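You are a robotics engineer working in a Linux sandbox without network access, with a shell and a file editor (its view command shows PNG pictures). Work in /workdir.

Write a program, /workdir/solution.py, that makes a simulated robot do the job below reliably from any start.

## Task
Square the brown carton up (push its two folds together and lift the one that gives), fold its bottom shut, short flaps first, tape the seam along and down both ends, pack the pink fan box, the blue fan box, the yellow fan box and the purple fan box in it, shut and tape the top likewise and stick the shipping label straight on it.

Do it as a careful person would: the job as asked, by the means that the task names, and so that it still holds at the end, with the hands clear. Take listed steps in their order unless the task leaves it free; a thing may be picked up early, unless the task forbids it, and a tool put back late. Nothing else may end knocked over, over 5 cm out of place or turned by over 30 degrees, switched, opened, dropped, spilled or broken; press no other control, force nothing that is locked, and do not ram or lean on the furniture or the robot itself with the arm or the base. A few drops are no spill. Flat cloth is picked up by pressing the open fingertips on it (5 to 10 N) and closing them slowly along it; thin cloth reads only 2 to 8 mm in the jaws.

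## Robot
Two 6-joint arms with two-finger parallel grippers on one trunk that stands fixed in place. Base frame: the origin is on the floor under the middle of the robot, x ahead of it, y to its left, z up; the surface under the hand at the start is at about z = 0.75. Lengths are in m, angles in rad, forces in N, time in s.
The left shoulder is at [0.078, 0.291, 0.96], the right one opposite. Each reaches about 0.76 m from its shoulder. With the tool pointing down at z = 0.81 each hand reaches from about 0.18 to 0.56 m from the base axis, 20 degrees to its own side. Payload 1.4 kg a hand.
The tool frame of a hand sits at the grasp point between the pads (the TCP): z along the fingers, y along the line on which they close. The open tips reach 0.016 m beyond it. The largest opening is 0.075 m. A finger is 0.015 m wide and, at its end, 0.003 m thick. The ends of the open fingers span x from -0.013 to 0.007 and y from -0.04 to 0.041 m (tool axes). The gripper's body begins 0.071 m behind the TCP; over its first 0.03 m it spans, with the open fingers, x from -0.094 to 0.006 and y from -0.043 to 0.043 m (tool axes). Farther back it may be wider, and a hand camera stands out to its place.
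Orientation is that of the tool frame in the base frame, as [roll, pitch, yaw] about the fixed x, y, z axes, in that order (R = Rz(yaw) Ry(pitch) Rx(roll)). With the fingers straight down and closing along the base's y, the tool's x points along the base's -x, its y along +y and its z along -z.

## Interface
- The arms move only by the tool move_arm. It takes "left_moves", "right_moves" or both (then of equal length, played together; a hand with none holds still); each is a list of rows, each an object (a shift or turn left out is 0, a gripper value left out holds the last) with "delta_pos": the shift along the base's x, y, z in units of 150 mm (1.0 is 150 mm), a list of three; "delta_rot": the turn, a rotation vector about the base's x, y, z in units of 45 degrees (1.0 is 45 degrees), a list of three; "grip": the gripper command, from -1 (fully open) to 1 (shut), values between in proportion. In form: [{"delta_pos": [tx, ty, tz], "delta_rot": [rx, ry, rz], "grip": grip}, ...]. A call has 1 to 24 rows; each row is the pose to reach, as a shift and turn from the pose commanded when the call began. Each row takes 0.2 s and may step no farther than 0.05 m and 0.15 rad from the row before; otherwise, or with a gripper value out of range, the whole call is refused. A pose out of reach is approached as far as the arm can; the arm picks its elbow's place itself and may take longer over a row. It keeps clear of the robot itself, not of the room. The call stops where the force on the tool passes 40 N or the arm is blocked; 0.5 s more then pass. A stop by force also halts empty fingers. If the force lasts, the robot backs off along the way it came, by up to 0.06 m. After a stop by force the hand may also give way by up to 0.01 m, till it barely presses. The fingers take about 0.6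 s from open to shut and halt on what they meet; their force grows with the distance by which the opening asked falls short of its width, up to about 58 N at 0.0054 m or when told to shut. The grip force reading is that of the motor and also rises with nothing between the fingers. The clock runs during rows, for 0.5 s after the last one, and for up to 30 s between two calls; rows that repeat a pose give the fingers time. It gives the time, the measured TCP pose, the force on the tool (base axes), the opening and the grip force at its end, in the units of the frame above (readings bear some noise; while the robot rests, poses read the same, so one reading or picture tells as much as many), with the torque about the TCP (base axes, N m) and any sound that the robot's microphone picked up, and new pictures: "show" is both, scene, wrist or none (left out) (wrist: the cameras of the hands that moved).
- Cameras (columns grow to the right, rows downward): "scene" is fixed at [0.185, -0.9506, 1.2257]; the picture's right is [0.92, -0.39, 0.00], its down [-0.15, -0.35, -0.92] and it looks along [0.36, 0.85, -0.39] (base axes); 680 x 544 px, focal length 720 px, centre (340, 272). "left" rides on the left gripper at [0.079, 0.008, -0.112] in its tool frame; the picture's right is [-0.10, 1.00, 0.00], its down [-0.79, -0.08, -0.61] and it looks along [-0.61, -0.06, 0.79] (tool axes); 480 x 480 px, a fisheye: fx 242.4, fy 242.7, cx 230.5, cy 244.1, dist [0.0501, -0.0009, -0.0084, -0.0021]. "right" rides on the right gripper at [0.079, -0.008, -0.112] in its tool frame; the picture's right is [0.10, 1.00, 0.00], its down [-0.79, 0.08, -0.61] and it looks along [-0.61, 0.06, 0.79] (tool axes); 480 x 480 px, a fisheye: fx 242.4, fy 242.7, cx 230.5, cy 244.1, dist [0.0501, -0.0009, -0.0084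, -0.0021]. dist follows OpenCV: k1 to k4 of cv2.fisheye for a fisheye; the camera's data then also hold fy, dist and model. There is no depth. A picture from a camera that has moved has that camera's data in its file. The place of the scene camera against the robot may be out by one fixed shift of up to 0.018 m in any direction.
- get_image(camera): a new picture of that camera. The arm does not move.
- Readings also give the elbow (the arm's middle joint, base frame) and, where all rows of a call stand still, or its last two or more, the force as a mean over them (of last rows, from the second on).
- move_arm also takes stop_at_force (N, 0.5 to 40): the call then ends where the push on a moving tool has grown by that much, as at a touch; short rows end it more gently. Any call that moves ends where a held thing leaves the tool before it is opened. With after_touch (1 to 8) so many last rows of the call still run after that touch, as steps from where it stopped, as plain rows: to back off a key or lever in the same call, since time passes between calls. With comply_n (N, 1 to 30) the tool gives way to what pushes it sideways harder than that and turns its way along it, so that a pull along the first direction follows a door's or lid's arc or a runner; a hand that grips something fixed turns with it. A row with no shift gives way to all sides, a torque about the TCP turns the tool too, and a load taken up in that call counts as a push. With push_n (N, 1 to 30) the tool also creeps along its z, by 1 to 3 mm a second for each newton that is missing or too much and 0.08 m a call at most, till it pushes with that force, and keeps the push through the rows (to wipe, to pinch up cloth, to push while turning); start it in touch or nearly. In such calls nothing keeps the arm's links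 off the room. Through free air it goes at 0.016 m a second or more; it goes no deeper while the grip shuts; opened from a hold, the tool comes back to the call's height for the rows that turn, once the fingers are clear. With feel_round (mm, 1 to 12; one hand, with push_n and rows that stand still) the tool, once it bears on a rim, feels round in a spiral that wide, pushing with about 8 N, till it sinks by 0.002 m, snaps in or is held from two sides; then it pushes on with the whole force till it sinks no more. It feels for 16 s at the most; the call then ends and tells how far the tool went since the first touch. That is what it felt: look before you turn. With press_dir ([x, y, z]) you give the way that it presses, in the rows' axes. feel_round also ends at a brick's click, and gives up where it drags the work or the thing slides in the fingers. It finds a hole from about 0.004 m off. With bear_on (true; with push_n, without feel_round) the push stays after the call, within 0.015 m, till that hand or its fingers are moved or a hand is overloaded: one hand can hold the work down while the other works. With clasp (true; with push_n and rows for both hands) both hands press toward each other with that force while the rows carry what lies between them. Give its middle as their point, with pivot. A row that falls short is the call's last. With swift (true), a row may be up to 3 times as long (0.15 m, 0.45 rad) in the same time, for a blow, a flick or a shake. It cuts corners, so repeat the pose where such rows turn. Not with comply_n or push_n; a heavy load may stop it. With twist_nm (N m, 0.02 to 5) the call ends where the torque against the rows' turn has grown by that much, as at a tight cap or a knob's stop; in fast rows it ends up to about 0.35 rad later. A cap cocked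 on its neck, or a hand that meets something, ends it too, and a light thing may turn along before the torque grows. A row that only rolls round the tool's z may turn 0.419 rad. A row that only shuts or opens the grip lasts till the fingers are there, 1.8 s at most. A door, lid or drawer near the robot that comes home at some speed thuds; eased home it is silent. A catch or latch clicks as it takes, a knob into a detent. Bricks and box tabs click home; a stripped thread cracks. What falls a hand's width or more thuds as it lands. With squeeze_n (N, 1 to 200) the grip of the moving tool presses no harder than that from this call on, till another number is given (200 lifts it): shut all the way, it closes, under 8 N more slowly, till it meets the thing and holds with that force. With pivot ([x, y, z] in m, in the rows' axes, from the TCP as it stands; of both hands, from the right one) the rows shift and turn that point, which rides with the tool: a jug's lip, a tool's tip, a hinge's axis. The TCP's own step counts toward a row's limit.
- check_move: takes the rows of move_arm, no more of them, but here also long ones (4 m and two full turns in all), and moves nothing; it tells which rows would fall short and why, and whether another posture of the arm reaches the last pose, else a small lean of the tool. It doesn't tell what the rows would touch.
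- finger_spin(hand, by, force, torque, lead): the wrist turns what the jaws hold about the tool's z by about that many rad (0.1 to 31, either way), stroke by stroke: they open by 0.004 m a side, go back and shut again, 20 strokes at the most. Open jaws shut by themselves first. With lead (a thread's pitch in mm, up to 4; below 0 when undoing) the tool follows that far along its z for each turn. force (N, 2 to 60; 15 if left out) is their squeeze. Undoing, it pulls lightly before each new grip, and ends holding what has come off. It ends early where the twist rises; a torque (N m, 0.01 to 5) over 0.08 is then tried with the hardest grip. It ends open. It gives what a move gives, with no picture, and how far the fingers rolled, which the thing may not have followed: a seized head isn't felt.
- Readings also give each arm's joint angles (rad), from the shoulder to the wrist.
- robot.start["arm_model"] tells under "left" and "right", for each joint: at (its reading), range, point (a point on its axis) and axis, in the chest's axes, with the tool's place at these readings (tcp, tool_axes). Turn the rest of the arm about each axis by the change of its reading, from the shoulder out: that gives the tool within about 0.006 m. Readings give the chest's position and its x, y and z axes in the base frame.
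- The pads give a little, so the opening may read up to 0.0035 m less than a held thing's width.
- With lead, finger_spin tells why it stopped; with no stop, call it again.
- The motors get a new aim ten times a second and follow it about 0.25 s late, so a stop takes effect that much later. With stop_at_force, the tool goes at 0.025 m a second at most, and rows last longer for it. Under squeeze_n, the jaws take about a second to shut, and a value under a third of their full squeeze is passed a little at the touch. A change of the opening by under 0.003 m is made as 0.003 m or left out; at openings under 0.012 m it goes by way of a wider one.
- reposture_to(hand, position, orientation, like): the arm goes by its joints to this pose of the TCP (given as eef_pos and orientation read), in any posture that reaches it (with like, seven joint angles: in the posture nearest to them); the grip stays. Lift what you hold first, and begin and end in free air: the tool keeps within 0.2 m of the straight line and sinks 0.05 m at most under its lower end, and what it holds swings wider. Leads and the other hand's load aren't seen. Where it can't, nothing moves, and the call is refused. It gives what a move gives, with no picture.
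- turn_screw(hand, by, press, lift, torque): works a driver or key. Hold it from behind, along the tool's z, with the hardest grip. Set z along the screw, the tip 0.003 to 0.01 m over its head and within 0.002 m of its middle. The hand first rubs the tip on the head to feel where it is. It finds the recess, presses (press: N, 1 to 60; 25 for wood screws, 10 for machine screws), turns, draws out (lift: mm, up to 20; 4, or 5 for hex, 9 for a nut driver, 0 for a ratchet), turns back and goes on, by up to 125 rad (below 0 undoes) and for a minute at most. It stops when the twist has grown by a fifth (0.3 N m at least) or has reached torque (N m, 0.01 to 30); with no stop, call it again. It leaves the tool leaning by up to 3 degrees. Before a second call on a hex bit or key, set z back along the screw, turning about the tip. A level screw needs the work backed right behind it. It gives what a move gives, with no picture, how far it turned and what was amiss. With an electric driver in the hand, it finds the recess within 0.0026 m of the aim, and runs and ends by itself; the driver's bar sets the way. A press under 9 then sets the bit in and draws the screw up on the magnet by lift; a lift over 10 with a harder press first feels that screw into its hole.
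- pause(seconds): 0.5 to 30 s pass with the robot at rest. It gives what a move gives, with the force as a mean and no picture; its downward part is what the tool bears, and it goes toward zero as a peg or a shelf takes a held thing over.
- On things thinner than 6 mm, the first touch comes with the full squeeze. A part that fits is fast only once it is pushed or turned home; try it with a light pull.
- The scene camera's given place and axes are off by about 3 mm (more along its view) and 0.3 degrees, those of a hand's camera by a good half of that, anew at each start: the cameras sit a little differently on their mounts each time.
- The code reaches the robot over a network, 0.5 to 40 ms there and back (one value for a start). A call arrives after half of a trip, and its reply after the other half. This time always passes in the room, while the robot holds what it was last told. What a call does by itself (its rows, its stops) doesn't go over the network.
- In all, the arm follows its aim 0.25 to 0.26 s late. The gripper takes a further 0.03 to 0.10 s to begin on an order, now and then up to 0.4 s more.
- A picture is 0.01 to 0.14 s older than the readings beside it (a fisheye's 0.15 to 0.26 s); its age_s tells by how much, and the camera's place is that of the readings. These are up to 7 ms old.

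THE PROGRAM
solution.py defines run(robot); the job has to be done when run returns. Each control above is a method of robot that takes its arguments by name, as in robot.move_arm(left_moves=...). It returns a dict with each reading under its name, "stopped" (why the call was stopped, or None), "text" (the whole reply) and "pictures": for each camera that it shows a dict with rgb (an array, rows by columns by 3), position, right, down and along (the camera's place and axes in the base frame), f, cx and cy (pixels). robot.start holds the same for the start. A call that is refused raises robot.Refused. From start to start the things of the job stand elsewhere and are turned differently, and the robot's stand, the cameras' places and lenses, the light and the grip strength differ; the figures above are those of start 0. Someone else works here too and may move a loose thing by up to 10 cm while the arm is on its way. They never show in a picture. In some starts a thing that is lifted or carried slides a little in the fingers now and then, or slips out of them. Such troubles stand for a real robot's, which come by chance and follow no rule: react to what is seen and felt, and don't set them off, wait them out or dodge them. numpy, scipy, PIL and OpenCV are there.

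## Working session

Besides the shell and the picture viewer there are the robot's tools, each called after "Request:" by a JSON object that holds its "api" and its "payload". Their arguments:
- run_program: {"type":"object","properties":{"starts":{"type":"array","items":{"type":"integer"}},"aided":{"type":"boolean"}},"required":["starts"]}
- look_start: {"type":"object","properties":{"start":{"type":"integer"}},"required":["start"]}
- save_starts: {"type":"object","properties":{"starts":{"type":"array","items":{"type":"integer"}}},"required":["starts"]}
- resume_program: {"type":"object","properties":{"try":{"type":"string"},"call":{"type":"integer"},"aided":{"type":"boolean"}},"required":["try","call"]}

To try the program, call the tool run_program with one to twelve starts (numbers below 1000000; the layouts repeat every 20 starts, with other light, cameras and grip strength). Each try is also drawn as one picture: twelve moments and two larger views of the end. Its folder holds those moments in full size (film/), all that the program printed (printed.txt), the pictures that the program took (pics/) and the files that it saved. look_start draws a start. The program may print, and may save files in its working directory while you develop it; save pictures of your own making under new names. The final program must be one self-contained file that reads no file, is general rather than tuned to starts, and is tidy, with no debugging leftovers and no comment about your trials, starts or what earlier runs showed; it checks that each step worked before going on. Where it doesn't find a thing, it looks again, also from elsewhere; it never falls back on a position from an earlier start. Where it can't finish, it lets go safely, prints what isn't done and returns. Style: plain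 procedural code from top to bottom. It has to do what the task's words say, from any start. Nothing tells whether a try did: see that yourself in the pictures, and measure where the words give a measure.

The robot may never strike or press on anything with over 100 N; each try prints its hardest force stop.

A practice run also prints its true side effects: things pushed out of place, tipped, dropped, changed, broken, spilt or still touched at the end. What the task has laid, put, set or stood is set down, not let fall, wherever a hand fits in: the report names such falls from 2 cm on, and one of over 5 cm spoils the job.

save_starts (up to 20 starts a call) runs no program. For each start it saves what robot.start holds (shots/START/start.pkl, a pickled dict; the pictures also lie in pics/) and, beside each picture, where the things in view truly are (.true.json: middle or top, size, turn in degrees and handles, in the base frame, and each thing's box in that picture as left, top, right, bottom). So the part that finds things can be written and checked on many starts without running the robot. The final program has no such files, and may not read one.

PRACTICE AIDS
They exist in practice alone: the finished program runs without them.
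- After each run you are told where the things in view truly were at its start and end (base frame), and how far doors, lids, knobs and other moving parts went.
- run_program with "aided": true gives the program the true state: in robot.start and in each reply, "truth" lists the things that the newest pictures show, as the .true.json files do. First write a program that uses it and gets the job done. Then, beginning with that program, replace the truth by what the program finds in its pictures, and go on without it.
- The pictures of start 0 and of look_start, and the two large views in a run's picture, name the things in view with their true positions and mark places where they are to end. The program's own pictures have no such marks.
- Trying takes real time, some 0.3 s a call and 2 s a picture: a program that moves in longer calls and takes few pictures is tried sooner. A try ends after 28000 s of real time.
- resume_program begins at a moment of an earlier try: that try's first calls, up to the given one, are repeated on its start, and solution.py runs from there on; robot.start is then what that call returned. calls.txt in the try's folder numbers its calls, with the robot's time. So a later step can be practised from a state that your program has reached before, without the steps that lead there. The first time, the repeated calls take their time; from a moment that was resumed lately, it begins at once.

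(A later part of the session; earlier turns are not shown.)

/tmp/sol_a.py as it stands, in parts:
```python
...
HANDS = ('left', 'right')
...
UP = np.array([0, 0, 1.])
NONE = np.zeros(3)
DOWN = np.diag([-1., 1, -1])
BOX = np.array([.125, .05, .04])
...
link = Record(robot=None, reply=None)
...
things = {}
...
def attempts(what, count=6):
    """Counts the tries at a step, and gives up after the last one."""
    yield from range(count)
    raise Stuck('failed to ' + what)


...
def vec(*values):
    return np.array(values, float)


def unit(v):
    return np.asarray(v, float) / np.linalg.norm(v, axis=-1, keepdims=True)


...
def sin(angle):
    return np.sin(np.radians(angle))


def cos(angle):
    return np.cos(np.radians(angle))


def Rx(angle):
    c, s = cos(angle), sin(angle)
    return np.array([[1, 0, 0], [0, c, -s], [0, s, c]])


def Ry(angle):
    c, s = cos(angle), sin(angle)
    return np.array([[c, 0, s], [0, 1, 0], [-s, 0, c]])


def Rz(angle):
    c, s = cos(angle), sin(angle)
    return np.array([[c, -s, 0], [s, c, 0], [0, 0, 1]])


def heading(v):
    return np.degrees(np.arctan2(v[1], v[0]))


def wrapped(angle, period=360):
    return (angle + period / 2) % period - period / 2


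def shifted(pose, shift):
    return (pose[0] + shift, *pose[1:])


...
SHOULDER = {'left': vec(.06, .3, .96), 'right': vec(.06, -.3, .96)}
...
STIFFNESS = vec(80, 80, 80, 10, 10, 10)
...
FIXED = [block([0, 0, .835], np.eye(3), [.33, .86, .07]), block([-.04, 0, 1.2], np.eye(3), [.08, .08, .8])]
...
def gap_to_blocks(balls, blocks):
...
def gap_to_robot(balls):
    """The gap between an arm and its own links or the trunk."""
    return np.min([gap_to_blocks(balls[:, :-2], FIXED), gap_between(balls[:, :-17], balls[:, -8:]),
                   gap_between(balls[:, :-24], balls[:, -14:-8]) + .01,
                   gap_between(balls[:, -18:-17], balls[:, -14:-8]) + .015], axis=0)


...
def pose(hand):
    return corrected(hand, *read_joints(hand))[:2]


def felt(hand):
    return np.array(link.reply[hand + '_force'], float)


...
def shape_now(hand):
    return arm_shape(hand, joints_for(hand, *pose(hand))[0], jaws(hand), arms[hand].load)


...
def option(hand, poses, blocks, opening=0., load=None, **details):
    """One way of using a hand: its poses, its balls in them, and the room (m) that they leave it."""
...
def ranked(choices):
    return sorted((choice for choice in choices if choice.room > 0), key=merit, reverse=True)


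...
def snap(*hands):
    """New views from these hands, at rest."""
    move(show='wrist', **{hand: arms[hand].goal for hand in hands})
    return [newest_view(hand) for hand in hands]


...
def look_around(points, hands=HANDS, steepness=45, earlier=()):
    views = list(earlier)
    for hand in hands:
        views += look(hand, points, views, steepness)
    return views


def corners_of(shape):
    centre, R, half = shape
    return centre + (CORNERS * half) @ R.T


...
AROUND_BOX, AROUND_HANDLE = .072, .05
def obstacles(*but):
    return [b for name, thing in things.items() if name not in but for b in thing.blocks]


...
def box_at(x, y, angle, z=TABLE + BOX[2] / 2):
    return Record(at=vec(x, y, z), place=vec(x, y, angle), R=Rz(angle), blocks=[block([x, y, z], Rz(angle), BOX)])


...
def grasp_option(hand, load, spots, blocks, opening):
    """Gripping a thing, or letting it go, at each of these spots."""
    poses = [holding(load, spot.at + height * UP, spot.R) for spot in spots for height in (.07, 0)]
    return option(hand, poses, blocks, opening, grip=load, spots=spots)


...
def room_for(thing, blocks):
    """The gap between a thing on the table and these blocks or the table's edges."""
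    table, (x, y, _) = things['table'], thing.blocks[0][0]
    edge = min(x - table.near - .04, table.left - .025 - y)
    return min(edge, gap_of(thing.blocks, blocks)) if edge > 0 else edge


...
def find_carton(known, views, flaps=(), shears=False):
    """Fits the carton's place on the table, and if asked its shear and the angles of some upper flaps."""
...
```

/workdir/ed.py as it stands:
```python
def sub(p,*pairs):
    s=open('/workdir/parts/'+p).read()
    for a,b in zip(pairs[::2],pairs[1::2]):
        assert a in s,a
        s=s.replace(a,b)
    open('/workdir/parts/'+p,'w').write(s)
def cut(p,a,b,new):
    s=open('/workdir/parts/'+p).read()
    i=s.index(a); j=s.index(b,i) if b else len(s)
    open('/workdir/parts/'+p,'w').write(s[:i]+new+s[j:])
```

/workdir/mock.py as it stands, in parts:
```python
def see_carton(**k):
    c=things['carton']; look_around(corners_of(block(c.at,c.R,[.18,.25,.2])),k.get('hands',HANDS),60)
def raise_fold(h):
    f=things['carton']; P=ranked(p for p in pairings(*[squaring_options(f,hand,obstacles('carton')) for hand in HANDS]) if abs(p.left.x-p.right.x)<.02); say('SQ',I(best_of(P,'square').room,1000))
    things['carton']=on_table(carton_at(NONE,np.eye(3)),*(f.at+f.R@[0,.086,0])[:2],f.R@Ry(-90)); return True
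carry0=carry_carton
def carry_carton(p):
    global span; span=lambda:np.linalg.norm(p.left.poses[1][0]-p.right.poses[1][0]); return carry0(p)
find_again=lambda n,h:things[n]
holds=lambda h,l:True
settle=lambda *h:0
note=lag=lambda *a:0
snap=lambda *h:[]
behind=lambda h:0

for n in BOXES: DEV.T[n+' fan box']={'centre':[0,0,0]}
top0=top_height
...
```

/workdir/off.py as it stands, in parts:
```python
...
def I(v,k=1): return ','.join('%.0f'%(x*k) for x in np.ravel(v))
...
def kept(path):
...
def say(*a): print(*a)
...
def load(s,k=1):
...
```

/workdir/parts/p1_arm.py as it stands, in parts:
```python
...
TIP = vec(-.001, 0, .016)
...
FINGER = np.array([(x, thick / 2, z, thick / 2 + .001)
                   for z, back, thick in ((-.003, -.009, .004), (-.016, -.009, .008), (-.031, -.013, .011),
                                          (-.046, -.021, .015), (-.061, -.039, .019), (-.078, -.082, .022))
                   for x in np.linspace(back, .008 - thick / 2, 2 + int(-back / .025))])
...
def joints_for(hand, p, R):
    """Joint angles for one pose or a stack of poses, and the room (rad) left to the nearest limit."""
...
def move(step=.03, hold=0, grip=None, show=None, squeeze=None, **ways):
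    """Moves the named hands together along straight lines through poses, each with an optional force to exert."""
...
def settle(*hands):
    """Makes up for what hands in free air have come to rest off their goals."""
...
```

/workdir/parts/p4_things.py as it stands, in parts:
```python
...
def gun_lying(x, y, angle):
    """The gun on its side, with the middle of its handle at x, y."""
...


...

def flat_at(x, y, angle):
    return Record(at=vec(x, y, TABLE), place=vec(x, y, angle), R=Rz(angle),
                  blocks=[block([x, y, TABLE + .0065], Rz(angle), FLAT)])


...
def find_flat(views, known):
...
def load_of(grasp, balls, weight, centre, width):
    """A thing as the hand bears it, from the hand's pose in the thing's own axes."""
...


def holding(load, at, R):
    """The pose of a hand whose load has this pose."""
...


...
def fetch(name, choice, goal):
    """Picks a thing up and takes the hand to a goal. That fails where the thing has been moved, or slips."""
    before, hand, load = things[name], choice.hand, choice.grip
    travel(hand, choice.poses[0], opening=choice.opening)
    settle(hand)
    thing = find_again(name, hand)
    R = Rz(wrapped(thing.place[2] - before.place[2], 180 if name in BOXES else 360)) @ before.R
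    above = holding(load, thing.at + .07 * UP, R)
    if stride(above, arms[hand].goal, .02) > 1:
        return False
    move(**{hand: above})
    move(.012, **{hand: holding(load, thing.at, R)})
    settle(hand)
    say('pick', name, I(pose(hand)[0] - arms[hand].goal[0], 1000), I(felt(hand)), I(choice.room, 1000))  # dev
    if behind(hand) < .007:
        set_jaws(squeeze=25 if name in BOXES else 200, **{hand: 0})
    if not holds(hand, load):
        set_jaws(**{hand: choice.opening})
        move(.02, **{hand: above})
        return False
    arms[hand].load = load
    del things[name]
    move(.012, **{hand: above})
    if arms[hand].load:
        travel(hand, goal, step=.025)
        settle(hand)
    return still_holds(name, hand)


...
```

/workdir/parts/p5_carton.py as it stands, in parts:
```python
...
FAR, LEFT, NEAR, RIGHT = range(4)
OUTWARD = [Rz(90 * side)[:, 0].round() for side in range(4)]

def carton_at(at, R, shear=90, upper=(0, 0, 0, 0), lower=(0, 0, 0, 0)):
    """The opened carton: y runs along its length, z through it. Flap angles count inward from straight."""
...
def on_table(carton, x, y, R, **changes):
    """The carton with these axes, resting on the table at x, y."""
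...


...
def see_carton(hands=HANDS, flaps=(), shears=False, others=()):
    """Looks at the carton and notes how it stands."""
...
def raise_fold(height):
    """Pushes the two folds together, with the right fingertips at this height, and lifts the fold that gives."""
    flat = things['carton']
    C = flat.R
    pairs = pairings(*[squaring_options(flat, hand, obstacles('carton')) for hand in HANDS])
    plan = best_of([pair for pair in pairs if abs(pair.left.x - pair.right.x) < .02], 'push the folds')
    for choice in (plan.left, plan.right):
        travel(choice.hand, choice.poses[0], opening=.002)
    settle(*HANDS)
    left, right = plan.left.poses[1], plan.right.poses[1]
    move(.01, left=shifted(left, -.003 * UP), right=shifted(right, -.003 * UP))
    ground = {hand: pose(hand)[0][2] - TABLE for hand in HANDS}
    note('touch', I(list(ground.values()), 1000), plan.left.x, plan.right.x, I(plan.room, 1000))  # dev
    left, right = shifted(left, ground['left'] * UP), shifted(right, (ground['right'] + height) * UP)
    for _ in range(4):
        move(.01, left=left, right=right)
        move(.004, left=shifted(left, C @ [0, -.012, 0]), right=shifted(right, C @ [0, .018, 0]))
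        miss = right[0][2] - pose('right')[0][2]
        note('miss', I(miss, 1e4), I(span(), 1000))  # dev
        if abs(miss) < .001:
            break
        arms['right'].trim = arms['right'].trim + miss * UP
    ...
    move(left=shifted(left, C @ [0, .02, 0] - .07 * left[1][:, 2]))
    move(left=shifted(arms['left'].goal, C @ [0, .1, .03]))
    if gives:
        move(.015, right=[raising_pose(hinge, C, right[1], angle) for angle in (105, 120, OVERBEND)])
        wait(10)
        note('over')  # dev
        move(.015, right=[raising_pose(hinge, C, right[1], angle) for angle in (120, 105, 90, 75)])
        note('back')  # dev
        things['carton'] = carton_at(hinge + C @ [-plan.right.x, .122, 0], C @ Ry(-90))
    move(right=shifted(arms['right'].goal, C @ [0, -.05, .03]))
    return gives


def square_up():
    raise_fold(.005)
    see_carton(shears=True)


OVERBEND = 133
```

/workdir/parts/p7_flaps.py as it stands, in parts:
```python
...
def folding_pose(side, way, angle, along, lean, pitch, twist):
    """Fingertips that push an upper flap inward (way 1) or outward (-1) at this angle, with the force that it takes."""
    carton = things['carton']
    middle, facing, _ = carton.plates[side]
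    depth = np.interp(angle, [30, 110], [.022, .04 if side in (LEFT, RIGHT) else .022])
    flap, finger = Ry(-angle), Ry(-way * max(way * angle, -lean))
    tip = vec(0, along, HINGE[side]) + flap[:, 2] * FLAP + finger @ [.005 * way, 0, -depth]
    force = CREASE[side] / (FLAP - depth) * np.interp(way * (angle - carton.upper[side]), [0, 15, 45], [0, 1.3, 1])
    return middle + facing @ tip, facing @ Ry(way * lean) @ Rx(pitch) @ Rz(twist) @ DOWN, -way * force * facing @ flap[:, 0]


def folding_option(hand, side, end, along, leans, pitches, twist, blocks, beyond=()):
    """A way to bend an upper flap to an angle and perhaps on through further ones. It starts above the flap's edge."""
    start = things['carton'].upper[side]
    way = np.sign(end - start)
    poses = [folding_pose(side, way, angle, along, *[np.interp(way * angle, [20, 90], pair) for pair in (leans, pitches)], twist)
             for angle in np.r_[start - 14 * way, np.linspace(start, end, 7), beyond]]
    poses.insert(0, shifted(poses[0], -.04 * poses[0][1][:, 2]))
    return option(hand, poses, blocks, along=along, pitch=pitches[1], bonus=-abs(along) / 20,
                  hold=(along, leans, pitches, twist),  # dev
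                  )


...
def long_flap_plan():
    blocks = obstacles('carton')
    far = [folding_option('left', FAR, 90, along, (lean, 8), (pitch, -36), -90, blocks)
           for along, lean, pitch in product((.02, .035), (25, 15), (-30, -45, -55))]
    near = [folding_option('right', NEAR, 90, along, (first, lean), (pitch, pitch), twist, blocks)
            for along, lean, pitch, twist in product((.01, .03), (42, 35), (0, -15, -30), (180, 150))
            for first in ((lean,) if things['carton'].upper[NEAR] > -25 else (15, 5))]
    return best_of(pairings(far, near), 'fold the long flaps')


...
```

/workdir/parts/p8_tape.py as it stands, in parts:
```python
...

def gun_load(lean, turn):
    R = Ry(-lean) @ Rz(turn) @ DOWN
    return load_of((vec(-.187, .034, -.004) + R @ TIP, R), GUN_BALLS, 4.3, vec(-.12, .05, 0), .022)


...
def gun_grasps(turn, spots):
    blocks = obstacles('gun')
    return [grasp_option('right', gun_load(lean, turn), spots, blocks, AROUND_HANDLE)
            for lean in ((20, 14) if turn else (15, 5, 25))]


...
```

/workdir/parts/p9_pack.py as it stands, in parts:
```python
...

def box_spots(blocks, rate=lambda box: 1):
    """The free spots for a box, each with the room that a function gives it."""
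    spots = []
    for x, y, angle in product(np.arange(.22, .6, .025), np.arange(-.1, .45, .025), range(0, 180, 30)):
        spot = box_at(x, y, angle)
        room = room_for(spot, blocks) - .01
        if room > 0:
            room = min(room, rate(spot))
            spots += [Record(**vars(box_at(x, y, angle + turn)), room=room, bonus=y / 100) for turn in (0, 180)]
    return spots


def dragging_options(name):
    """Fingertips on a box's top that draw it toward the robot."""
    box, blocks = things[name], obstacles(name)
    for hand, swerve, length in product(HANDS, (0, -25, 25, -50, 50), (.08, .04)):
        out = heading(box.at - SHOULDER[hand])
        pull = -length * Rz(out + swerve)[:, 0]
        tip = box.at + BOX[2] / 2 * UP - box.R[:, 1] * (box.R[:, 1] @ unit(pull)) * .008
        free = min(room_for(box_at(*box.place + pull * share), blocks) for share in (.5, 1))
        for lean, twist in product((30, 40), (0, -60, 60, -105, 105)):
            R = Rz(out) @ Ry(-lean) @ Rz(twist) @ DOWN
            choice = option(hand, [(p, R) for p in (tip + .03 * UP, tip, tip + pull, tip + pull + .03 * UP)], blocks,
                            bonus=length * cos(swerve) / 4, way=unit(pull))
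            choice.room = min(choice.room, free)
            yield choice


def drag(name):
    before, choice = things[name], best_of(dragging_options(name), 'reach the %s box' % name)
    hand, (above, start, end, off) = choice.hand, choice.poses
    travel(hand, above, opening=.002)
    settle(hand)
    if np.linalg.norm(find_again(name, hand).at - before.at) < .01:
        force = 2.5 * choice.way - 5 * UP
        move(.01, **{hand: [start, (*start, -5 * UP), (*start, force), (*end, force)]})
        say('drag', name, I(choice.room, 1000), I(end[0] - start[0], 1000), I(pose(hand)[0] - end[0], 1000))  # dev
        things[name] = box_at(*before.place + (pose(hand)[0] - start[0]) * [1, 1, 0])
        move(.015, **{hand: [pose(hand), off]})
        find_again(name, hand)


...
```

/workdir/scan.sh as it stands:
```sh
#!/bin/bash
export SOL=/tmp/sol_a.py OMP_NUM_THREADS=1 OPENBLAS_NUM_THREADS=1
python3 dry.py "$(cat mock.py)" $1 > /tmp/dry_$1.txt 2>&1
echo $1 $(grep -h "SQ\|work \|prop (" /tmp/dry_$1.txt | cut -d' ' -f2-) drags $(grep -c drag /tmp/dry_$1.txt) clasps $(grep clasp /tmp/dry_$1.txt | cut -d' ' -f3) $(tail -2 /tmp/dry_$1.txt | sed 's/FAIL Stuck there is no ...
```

```bash
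cd /workdir && grep -H "pick gun" runs/05[789]*/dev.txt | sed 's/runs.//; s/.dev.txt//' | tr '\n' ';'; python3 - <<'E'
from off import *
load('059_start3',1)
for r in pickle.load(open('runs/059_start3/log.pkl','rb')):
    if r['call'] in (71,72,126):
        link.reply=r; B=shape_now('right'); print(r['call'],I(B[0,-18],1000),I(gap_to_blocks(B[:,:-2],FIXED),1000), [(t['centre'],t['handles'],t.get('turn')) for t in r['truth'] if 'gun' in t['name']])
load('059_start3',13); c=things['carton']; K=kept(sorted(glob.glob('runs/059_start3/k*carton.pkl'))[-1]); c,m=find_carton(things['carton'],K.views,*K.extra); print(I(c.at,1000),c.angle,I(c.upper))
for r in pickle.load(open('runs/059_start3/log.pkl','rb')):
    if 574<=r['call']:
        link.reply=r; p,R=pose('right'); a=[t['now'] for t in r['truth'] if 'front top' in t['name']]
        if not a: continue
        e=[c.at+c.R@[-.087+.086*sin(a[0]),y,.051+.086*cos(a[0])] for y in np.linspace(-.06,.06,121)]; l=(np.array(e)-p)@R
        print(r['call'],a,'edge in tool',I(l[abs(l[:,1]).argmin()],1000),'F tool',I(felt('right')@R),'self',I(gap_to_robot(shape_now('right')),1000),I(gap_to_blocks(shape_now('right')[:,:-2],FIXED),1000))
E
```

```text
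057_start27:#95 pick gun -3,-1,-0 -4,2,2 43;057_start7:#95 pick gun 3,0,20 -1,0,3 50;057_start7:#107 pick gun -0,2,4 -3,2,3 45;057_start7:#169 pick gun 1,1,1 -0,1,1 36;058_start10:#56 pick gun -2,6,-2 0,-0,1 7;058_start10:#64 pick gun -1,-0,-0 -0,1,1 15;058_start10:#187 pick gun -1,-1,-3 3,-2,-1 4;058_start27:#73 pick gun -4,3,-4 -2,1,2 48;058_start27:#194 pick gun -2,1,-2 -1,0,-0 10;058_start4:#87 pick gun -2,1,-2 -1,0,2 57;058_start4:#206 pick gun 0,-1,-0 0,-0,1 17;059_start3:#72 pick gun 0,0,0 0,-0,-1 7;059_start3:#118 pick gun -2,-2,23 -4,2,22 19;059_start3:#126 pick gun 0,0,0 0,-0,0 17;059_start3:#224 pick gun -0,-0,0 0,-1,1 22;71 188,-413,908,22 22 [([0.332, -0.389, 0.779], [[0.239, -0.411, 0.779]], None)]
72 186,-411,907,22 21 [([0.333, -0.389, 0.779], [[0.24, -0.41, 0.779]], None)]
126 162,-464,907,22 28 [([0.31, -0.488, 0.779], [[0.215, -0.477, 0.779]], None)]
393,-81,803 43.82002800340476 2,0,-55,0
574 [-55.2] edge in tool 63,-0,108 F tool 1,-1,1 self 87 96
575 [-55.2] edge in tool -20,-0,-3 F tool 1,1,-0 self 73 95
576 [-69.3] edge in tool -22,-0,-19 F tool 3,-5,-8 self 70 95
577 [-58.9] edge in tool -21,0,-18 F tool 4,-6,-7 self 70 95
578 [-2.2] edge in tool -20,-0,-17 F tool -0,-2,-3 self 95 95
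```

```bash
cd /workdir && python3 - <<'E'
from ed import *
sub('p1_arm.py',"(-.016, -.009, .008), (-.031, -.013, .011),","(-.016, -.014, .008), (-.031, -.024, .011),","(-.046, -.021, .015), (-.061, -.039, .019)","(-.046, -.036, .015), (-.061, -.052, .019)")
sub('p8_tape.py',"    return load_of((vec(-.187, .034, -.004) + R @ TIP, R),","    return load_of(((vec(-.187, .034, -.004) if turn else vec(-.205 + lean / 2000, .034, 0)) + R @ TIP, R),","(15, 5, 25))]","(25, 15, 5))]")
sub('p4_things.py',"    move(.012, **{hand: holding(load, thing.at, R)})","    move(.008, **{hand: holding(load, thing.at, R)})",
"def flat_at(x, y, angle):\n","def flat_at(x, y, angle):\n    angle = wrapped(angle, 180)\n")
sub('p5_carton.py',"    move(.01, left=shifted(left, -.003 * UP), right=shifted(right, -.003 * UP))\n",
"""    move(.01, left=shifted(left, .01 * UP), right=shifted(right, .01 * UP))
    move(.002, left=shifted(left, -.005 * UP), right=shifted(right, -.005 * UP))
""","    settle(*HANDS)\n    left, right = plan","""    settle(*HANDS)
    seen, match = find_flat(snap(*HANDS), [flat.place])
    say('hover', I((seen.place - flat.place) * [1000, 1000, 1]), '%.2f' % match)  # dev
    if match > .5 and np.linalg.norm(seen.at - flat.at) > .02:
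        return False
    left, right = plan""",
"carton_at(hinge + C @ [-plan.right.x, .122, 0], C @ Ry(-90))","on_table(carton_at(NONE, C), *(hinge + C @ [-plan.right.x, .11, 0])[:2], C @ Ry(-90), shear=82)")
cut('p5_carton.py','def square_up',None,'''def square_up():
    for tries in attempts('square the carton'):
        flat = things['carton']
        if raise_fold((.005, .003, .007)[tries % 3]):
            see_carton(shears=True)
            return
        things['carton'] = find_flat(look_around(corners_of(flat.blocks[0]), steepness=60), [flat.place])[0]
''')
sub('p5_carton.py',"OUTWARD = [Rz(90","OVERBEND = 135\nOUTWARD = [Rz(90")
sub('p7_flaps.py',"""    return middle + facing @ tip, facing @ Ry(way * lean) @ Rx(pitch) @ Rz(twist) @ DOWN, -way * force * facing @ flap[:, 0]
""","""    push = -way * force / (finger[:, 0] @ flap[:, 0]) * facing @ finger[:, 0]
    return middle + facing @ tip, facing @ Ry(way * lean) @ Rx(pitch) @ Rz(twist) @ DOWN, push
""","""             for angle in np.r_[start - 14 * way, np.linspace(start, end, 7), beyond]]
""","""             for angle in np.r_[np.linspace(start, end, 7), beyond]]
    poses.insert(0, shifted(poses[0], things['carton'].R @ OUTWARD[side] * .022 * way))
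""","else (15, 5))]","else (30, 20, 10))]","bonus=-abs(along) / 20,","bonus=leans[0] / 5000 - abs(along) / 20,")
E
python3 - <<'E'
from off import *
load(5); g=things['gun']
for dx,dy,da in ((0,0,0),(0,.03,-10),(0,.04,-15),(-.03,.02,0),(-.02,.04,-20)):
    s=gun_lying(*g.place+[dx,dy,da]); print(dx,dy,da,[(I(o.room,1000),I(np.degrees(joints_for('right',*o.poses[0])[0])),I(np.degrees(joints_for('right',*o.poses[1])[0]))) for o in gun_grasps(0,[s])][:2])
for s in range(20):
    load(s); print(s,I([o.room for o in gun_grasps(0,[things['gun']])],1000),end=' | ')
E
grep "down\|drag" /tmp/dry_12.txt /tmp/dry_17.txt | cut -c9-70
```

```text
0 0 0 [('-38', '-39,76,14,83,24,-73', '-39,83,14,76,24,-73'), ('-51', '-37,76,14,86,14,-72', '-37,83,14,78,14,-72')]
0 0.03 -10 [('-9', '-37,75,14,79,22,-60', '-37,72,36,60,22,-60'), ('-32', '-34,76,14,83,13,-59', '-34,83,14,76,13,-59')]
0 0.04 -15 [('0', '-36,68,29,69,21,-54', '-36,68,44,53,21,-54'), ('-26', '-34,75,14,82,12,-53', '-34,83,14,74,12,-53')]
-0.03 0.02 0 [('6', '-39,65,35,74,24,-74', '-39,66,47,59,24,-74'), ('-7', '-37,75,14,87,14,-72', '-37,71,39,66,14,-72')]
-0.02 0.04 -20 [('21', '-37,59,46,59,20,-50', '-37,62,56,46,20,-50'), ('-8', '-35,75,14,82,12,-50', '-35,71,37,62,12,-50')]
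0 72,78,83 | 1 79,79,84 | 2 80,77,52 | 3 -37,-18,2 | 4 80,84,70 | 5 -38,-51,-64 | 6 80,81,81 | 7 80,59,15 | 8 78,77,68 | 9 45,46,45 | 10 80,87,69 | 11 54,58,63 | 12 65,76,76 | 13 67,67,67 | 14 80,85,61 | 15 80,87,69 | 16 50,49,49 | 17 62,69,55 | 18 39,44,30 | 19 80,90,81 | _12.txt:#54 down yellow 520,100,30 -0,3,2 -1,1,-2
_12.txt:#146 == 9 lay_gun_down t=332
_12.txt:#153 down gun 276,-587,24 13,-0,14 -1,1,-2
_12.txt:#219 drag pink 12 -38,-12,0 -41,10,-33
_12.txt:#221 FAIL Stuck there is no room to reach the pink box
_17.txt:#54 down gun 333,-628,3 14,-8,16 -1,-0,-0
_17.txt:#66 down gun 220,-580,30 8,-1,7 -1,-0,-0
_17.txt:#143 == 9 lay_gun_down t=301
_17.txt:#149 down gun 220,-580,30 10,3,12 -1,-0,-0
_17.txt:#232 down pink 320,75,60 1,-1,1 -0,0,-1
_17.txt:#255 down blue 320,100,30 0,-1,1 -0,0,-1
_17.txt:#279 down yellow 320,75,240 0,-1,1 -0,0,-1
_17.txt:#301 drag purple 3 -16,-37,0 -38,-26,-39
_17.txt:#303 FAIL Stuck there is no room to reach the purple b
```

```bash
cd /workdir && python3 - <<'E'
from ed import *
sub('p8_tape.py',"""def gun_load(lean, turn):
    R = Ry(-lean)""","""def gun_load(lean, turn, tilt=0):
    R = Rx(-tilt) @ Ry(-lean)""","""    return [grasp_option('right', gun_load(lean, turn), spots, blocks, AROUND_HANDLE)
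            for lean in ((20, 14) if turn else (25, 15, 5))]
""","""    options = [grasp_option('right', gun_load(lean, turn), spots, blocks, AROUND_HANDLE)
               for lean in ((20, 14) if turn else (25, 15, 5))]
    if turn or ranked(options):
        return options
    return [grasp_option('right', gun_load(lean, 0, tilt), spots, blocks, AROUND_HANDLE) for lean, tilt in ((25, 14), (-3, 0))]
""")
cut('p9_pack.py','def dragging_options','def drag(','''def dragging_options(name):
    """Fingertips on a box's top that draw it toward the left shoulder."""
    box, blocks = things[name], obstacles(name)
    for swerve, length in product((0, -25, 25, -50, 50), (.08, .04)):
        pull = length * Rz(heading(SHOULDER['left'] - box.at) + swerve)[:, 0]
        tip = box.at + BOX[2] / 2 * UP - box.R[:, 1] * (box.R[:, 1] @ unit(pull)) * .008
        free = min(room_for(box_at(*box.place + pull * share), blocks) for share in (.5, 1))
        for hand, turn, lean, twist in product(HANDS, (0, -45, 45), (30, 38), (0, -60, 60, -105, 105)) if free > 0 else ():
            R = Rz(heading(box.at - SHOULDER[hand]) + turn) @ Ry(-lean) @ Rz(twist) @ DOWN
            choice = option(hand, [(p, R) for p in (tip + .03 * UP, tip, tip + pull, tip + pull + .03 * UP)], blocks,
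                            bonus=length * cos(swerve) / 4, way=unit(pull))
            choice.room = min(choice.room, free)
            yield choice


''')
sub('p9_pack.py','def box_spots(blocks, rate=lambda box: 1):','def box_spots(blocks, rate=lambda box: .012):','bonus=y / 100)','bonus=(y - x) / 50)',
"        move(.01, **{hand: [start, (*start, -5","        move(.006, **{hand: [start, (*start, -5")
E
cat >> mock.py <<'E'
drag0=drag
def drag(n):
    global STIFFNESS; s=STIFFNESS; STIFFNESS=s*1e4; drag0(n); STIFFNESS=s
E
sed -i 's/\\|prop (//' scan.sh; ./mk.py 16; cp solution.py /tmp/sol_a.py; (echo 5 12 17 3 1 0 19 13 | xargs -P2 -n1 ./scan.sh 2>&1 )
```

```text
12 work 40,-16,38 22,43,-75,72,24 SQ 13 drags 2 clasps 22 27 9 9 18 #221 room to reach the pink box pack_boxes pack shift_box drag drag
5 work 42,-16,40 37,102,175,59,70 SQ 33 drags 4 clasps 28 8 8 29 #394 END t=903
17 work 40,-16,38 21,146,143,17,-26 SQ 18 drags 1 clasps 37 8 9 18 18 #401 END t=900
3 work 39,-8,42 12,90,63,-24,-29 SQ 7 drags 0 clasps 9 26 13 9 16 #410 END t=898
1 work 40,-16,38 -16,6,105,70,21 SQ 11 drags 1 clasps 29 28 9 19 14 15 #407 END t=918
0 work 40,-16,38 -23,67,52,118,38 SQ 8 drags 1 clasps 19 29 9 9 13 #405 END t=912
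19 work 40,-16,38 -23,73,-81,73,19 SQ 11 drags 0 clasps 28 42 9 9 15 #391 END t=881
13 work 40,-16,38 -20,81,-3,103,36 SQ 22 drags 1 clasps 30 29 9 8 18 #396 END t=902
```

```bash
cd /workdir; ls; wc -l parts/*; cat mk.py; cat scan.sh; cat g.sh; cat f.sh
```

```text
cal
d.sh
dry.py
e.sh
ed.py
exp
f.sh
g.sh
last.py
lay.py
lg.py
mk.py
mk.sh
mock.py
mont.py
off.py
ov.py
parts
pics
runs
sc.py
scan.sh
shots
solution.py
src
start0
t1.py
t10.py
t11.py
t12.py
t13.py
t2.py
t3.py
t4.py
t5.py
t6.py
t7.py
t8.py
t9.py
t_kin.py
x1.py
   56 parts/dev.py
   97 parts/p0_head.py
  400 parts/p1_arm.py
  145 parts/p2_cam.py
  189 parts/p3_see.py
  296 parts/p4_things.py
  163 parts/p5_carton.py
  150 parts/p6_clasp.py
  167 parts/p7_flaps.py
  127 parts/p8_tape.py
  170 parts/p9_pack.py
    1 parts/pz_run.py
 1961 total
#!/usr/bin/env python3
"""mk.py final | mk.py LAST [RUN FIRST] [extra.py]: builds solution.py; prints the resume call"""
import sys,glob,pickle
a=sys.argv[1:]; extra=[x for x in a if x.endswith('.py')]; a=[x for x in a if not x.endswith('.py')]
s=''.join(open(f).read() for f in sorted(glob.glob('/workdir/parts/p*.py')))
if a[0]=='final': s=''.join(l for l in s.splitlines(True) if not l.rstrip().endswith('# dev'))
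else:
    run=glob.glob(f'/workdir/runs/{a[1]}*' if '_' not in a[1] else f'/workdir/runs/{a[1]}')[0].split('/')[-1] if len(a)>1 else None
    s+=open('/workdir/parts/dev.py').read()+''.join(open(f).read() for f in extra)+f"RESUME={run!r}; FIRST={a[2] if run else 0}; LAST={a[0]}\n"
    if run: print('resume',run,'call',pickle.load(open(f'/workdir/runs/{run}/c_{a[2]}.pkl','rb'))[2]['calls'])
compile(s,'solution.py','exec'); open('/workdir/solution.py','w').write(s)
#!/bin/bash
export SOL=/tmp/sol_a.py OMP_NUM_THREADS=1 OPENBLAS_NUM_THREADS=1
python3 dry.py "$(cat mock.py)" $1 > /tmp/dry_$1.txt 2>&1
echo $1 $(grep -h "SQ\|work " /tmp/dry_$1.txt | cut -d' ' -f2-) drags $(grep -c drag /tmp/dry_$1.txt) clasps $(grep clasp /tmp/dry_$1.txt | cut -d' ' -f3) $(tail -2 /tmp/dry_$1.txt | sed 's/FAIL Stuck there is no//; s/:[0-9]*//g; s/best_of//'| cut -c1-130)
#!/bin/bash
# g.sh RUNNUMBER: events and ends of all starts
for d in /workdir/runs/$1_start*; do echo "--- ${d##*/}"; awk '/ == /{s=$4} /STOP|!!|FAIL|END|thud|REPLAY/{print s, $0}' $d/dev.txt | sed -E 's/; the commanded pose.*//; s/stopped in row [0-9]+ //; s/!! the [a-z]+ [a-z]+ the/!!/; s/ best_of:[0-9]+//' | cut -c1-170 | tail -${2:-8}; done
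#!/bin/bash
# f.sh RUN PATTERN [ENDPATTERN]: condensed log
cat /workdir/runs/$1/dev.txt | grep -v "heard rip" | sed -E 's/bb9. fb9. lb9. //; s/ rb9.//; s/up18?[078]0? //; s/ lw8[78]//; s/ up[01] / /; s/ +/ /g' | if [ -z "$F" ]; then sed -E 's/ F [-0-9]+,[-0-9,]+ [-0-9]+,[-0-9,]+//'; else cat; fi | sed -n "/$2/,/${3:-ZZZZ}/p" | cut -c1-${W:-150}
```

```bash
cd /workdir; cat parts/p9_pack.py; cat parts/pz_run.py
```

```text
# ---------------------------------------------------------------- the fan boxes

BOX_BALLS = np.array([(x, y, 0, .02) for x in (-.045, -.015, .015, .045) for y in (-.008, .008)])
BERTHS = ((-.052, -.056, 0), (.015, -.03, 0), (.042, .02, 0), (-.043, -.044, BOX[2]))
WORK_PLACES = ((.4, -.16, 38), (.42, -.16, 40), (.385, -.16, 35), (.37, -.16, 32), (.39, -.11, 39), (.39, -.08, 42))


def box_load(lean, turn):
    return load_of((Rz(turn) @ [-.014, 0, .006], Rz(turn) @ Ry(-lean) @ DOWN), BOX_BALLS, .5, NONE, BOX[1])


BOX_GRIPS = [(hand, box_load(lean, turn)) for hand, lean, turn in product(HANDS, (0, 15, 30, 45), (0, 180))]


def box_spots(blocks, rate=lambda box: .012):
    """The free spots for a box, each with the room that a function gives it."""
    spots = []
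    for x, y, angle in product(np.arange(.22, .6, .025), np.arange(-.1, .45, .025), range(0, 180, 30)):
        spot = box_at(x, y, angle)
        room = room_for(spot, blocks) - .01
        if room > 0:
            room = min(room, rate(spot))
            spots += [Record(**vars(box_at(x, y, angle + turn)), room=room, bonus=(y - x) / 50) for turn in (0, 180)]
    return spots


def dragging_options(name):
    """Fingertips on a box's top that draw it toward the left shoulder."""
    box, blocks = things[name], obstacles(name)
    for swerve, length in product((0, -25, 25, -50, 50), (.08, .04)):
        pull = length * Rz(heading(SHOULDER['left'] - box.at) + swerve)[:, 0]
        tip = box.at + BOX[2] / 2 * UP - box.R[:, 1] * (box.R[:, 1] @ unit(pull)) * .008
        free = min(room_for(box_at(*box.place + pull * share), blocks) for share in (.5, 1))
        for hand, turn, lean, twist in product(HANDS, (0, -45, 45), (30, 38), (0, -60, 60, -105, 105)) if free > 0 else ():
            R = Rz(heading(box.at - SHOULDER[hand]) + turn) @ Ry(-lean) @ Rz(twist) @ DOWN
            choice = option(hand, [(p, R) for p in (tip + .03 * UP, tip, tip + pull, tip + pull + .03 * UP)], blocks,
                            bonus=length * cos(swerve) / 4, way=unit(pull))
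            choice.room = min(choice.room, free)
            yield choice


def drag(name):
    before, choice = things[name], best_of(dragging_options(name), 'reach the %s box' % name)
    hand, (above, start, end, off) = choice.hand, choice.poses
    travel(hand, above, opening=.002)
    settle(hand)
    if np.linalg.norm(find_again(name, hand).at - before.at) < .01:
        force = 2.5 * choice.way - 5 * UP
        move(.006, **{hand: [start, (*start, -5 * UP), (*start, force), (*end, force)]})
        say('drag', name, I(choice.room, 1000), I(end[0] - start[0], 1000), I(pose(hand)[0] - end[0], 1000))  # dev
        things[name] = box_at(*before.place + (pose(hand)[0] - start[0]) * [1, 1, 0])
        move(.015, **{hand: [pose(hand), off]})
        find_again(name, hand)


def shift_box(name, spots):
    """Takes a box to one of these spots, or draws it nearer if it cannot be gripped."""
    options = moving_options(name, spots, BOX_GRIPS, AROUND_BOX)
    if options:
        relocate(name, ranked(options)[0])
    else:
        drag(name)


def splay_near_flap():
    """Bends the near flap out of the way of the hand's camera, while the left hand holds the carton by the far flap."""
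    carton, blocks = things['carton'], obstacles('carton')
    centre, axes, _ = carton.plates[4 + 2 * FAR]
    pinches = []
    for along, pitch in product((.02, .04, .06), (-25, -35, -45)):
        at = centre + axes[:, 1] * along, axes @ Rx(pitch) @ Rz(-90) @ DOWN
        pinches.append(option('left', [shifted(at, .06 * UP)] + [at] * 8, blocks, .04, bonus=-along / 10,
                              hold=(along, pitch),  # dev
                              ))
    pulls = [folding_option('right', NEAR, -108, along, (lean, 0), (pitch, pitch), twist, blocks)
             for along, lean, pitch, twist in product((-.02, 0, .02), (8, 0), (0, -15, -30), (180, 150, 120))]
    plan = best_of(pairings(pinches, pulls), 'open the carton wide')
    reach_flaps(plan.left, plan.right)
    set_jaws(squeeze=30, left=0)
    move(.01, left=(*plan.left.poses[1], -6 * UP))
    fold(right=plan.right.poses[2:])
    leave_flaps(plan.right)
    set_flaps({NEAR: -57})
    move(.01, left=plan.left.poses[1])
    set_jaws(left=.04)
    move(.02, left=plan.left.poses[0])
    see_carton(flaps=(FAR, NEAR))


def packing_grips(name, box):
    return [grasp_option('right', box_load(5, turn), [box], obstacles(name), AROUND_BOX) for turn in (0, 180)]


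def inside(y, z):
    """The right hand with a box at y along the carton and z over its floor."""
    carton = things['carton']
    return holding(box_load(5, 0), vec(*carton.at[:2], TABLE + .008 + BOX[2] / 2) + carton.R @ [-.005, y, z], carton.R)


def pack(name, first, last, floor):
    """Lowers a box into the carton at one place along it, and slides it on to another, pushing its neighbours along."""
    def rate(box):
        return max(choice.room for choice in packing_grips(name, box))

    for _ in attempts('pack the %s box' % name, 12):
        if rate(things[name]) < .003:
            rest('right')
            shift_box(name, box_spots(obstacles(name), rate))
            continue
        rest('left')
        if fetch(name, ranked(packing_grips(name, things[name]))[0], inside(first, .135)):
            break
    keep('inhand', snap('right'))  # dev
    move(.015, right=inside(first, floor + .006))
    settle('right')
    move(.006, right=[inside(last, floor + .004), inside(last, floor - .003)])
    lag('in')  # dev
    arms['right'].load = None
    set_jaws(right=BOX[1] + .007)
    move(.015, right=[inside(last, floor + .03), inside(first, .135)])
    keep('packed', snap('right')); lag('up', *[I(things['carton'].R.T @ (np.array(DEV.T[n + ' fan box']['centre']) - true_carton()[0]), 1000) for n in BOXES[:BOXES.index(name) + 1] if true_carton()])  # dev


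def close_up_row():
    """Pushes the boxes on the floor together, which leaves room to crease the left flap."""
    move(.015, grip={'right': .002}, right=[inside(.05, .135), inside(.07, .03)])
    move(.008, right=[inside(.07, 0), inside(.038, 0), inside(.06, .01)])
    move(.015, right=inside(.04, .135))


def pack_boxes():
    for name, (first, last, floor) in zip(BOXES, BERTHS):
        if floor:
            close_up_row()
        pack(name, first, last, floor)


def clear_boxes():
    """Moves the boxes out of the reserved room, as far as that can be done now."""
    for _ in range(8):
        options = [choice for name in BOXES if gap_of(things[name].blocks, reserved()) < -.003
                   for choice in moving_options(name, box_spots(obstacles(name) + reserved()), BOX_GRIPS, AROUND_BOX)]
        if not options:
            return
        choice = ranked(options)[0]
        relocate(choice.name, choice)
        rest(choice.hand)


def make_room():
    """Chooses where to work on the carton, and moves the boxes and the gun out of the way."""
    def room(place):
        carton = on_table(carton_at(NONE, np.eye(3)), *place[:2], Rz(place[2]))
        return min(gap_of(carton.plates, things['label'].blocks + things['leaflet'].blocks), place[0] - things['table'].near - .09, .03)

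    link.work, link.gun_home = vec(*max(WORK_PLACES, key=room)), things['gun']
    say('work', I(link.work * [100, 100, 1]), I([gap_of(things[n].blocks, reserved()) for n in BOXES + ('gun',)], 1000))  # dev
    clear_boxes()
    for _ in attempts('move the gun aside'):
        gun = things['gun']
        if max(choice.room for choice in squaring_options(things['carton'], 'right', gun.blocks)) > .008:
            return
        move_gun(parking_spot(gun, gun.place + list(product((-.03, 0, .03), (-.03, -.05, -.07), (-20, -10, 0))), []))


def ready_table():
    ready_gun()
    clear_boxes()
STEPS = [survey, make_room, square_up, ready_table, stand_up, short_bottom, fold_long_flaps, take_gun, tape_seam, lay_gun_down, flip, splay_near_flap, pack_boxes, shut_top, take_gun, tape_seam, lay_gun_down]
```

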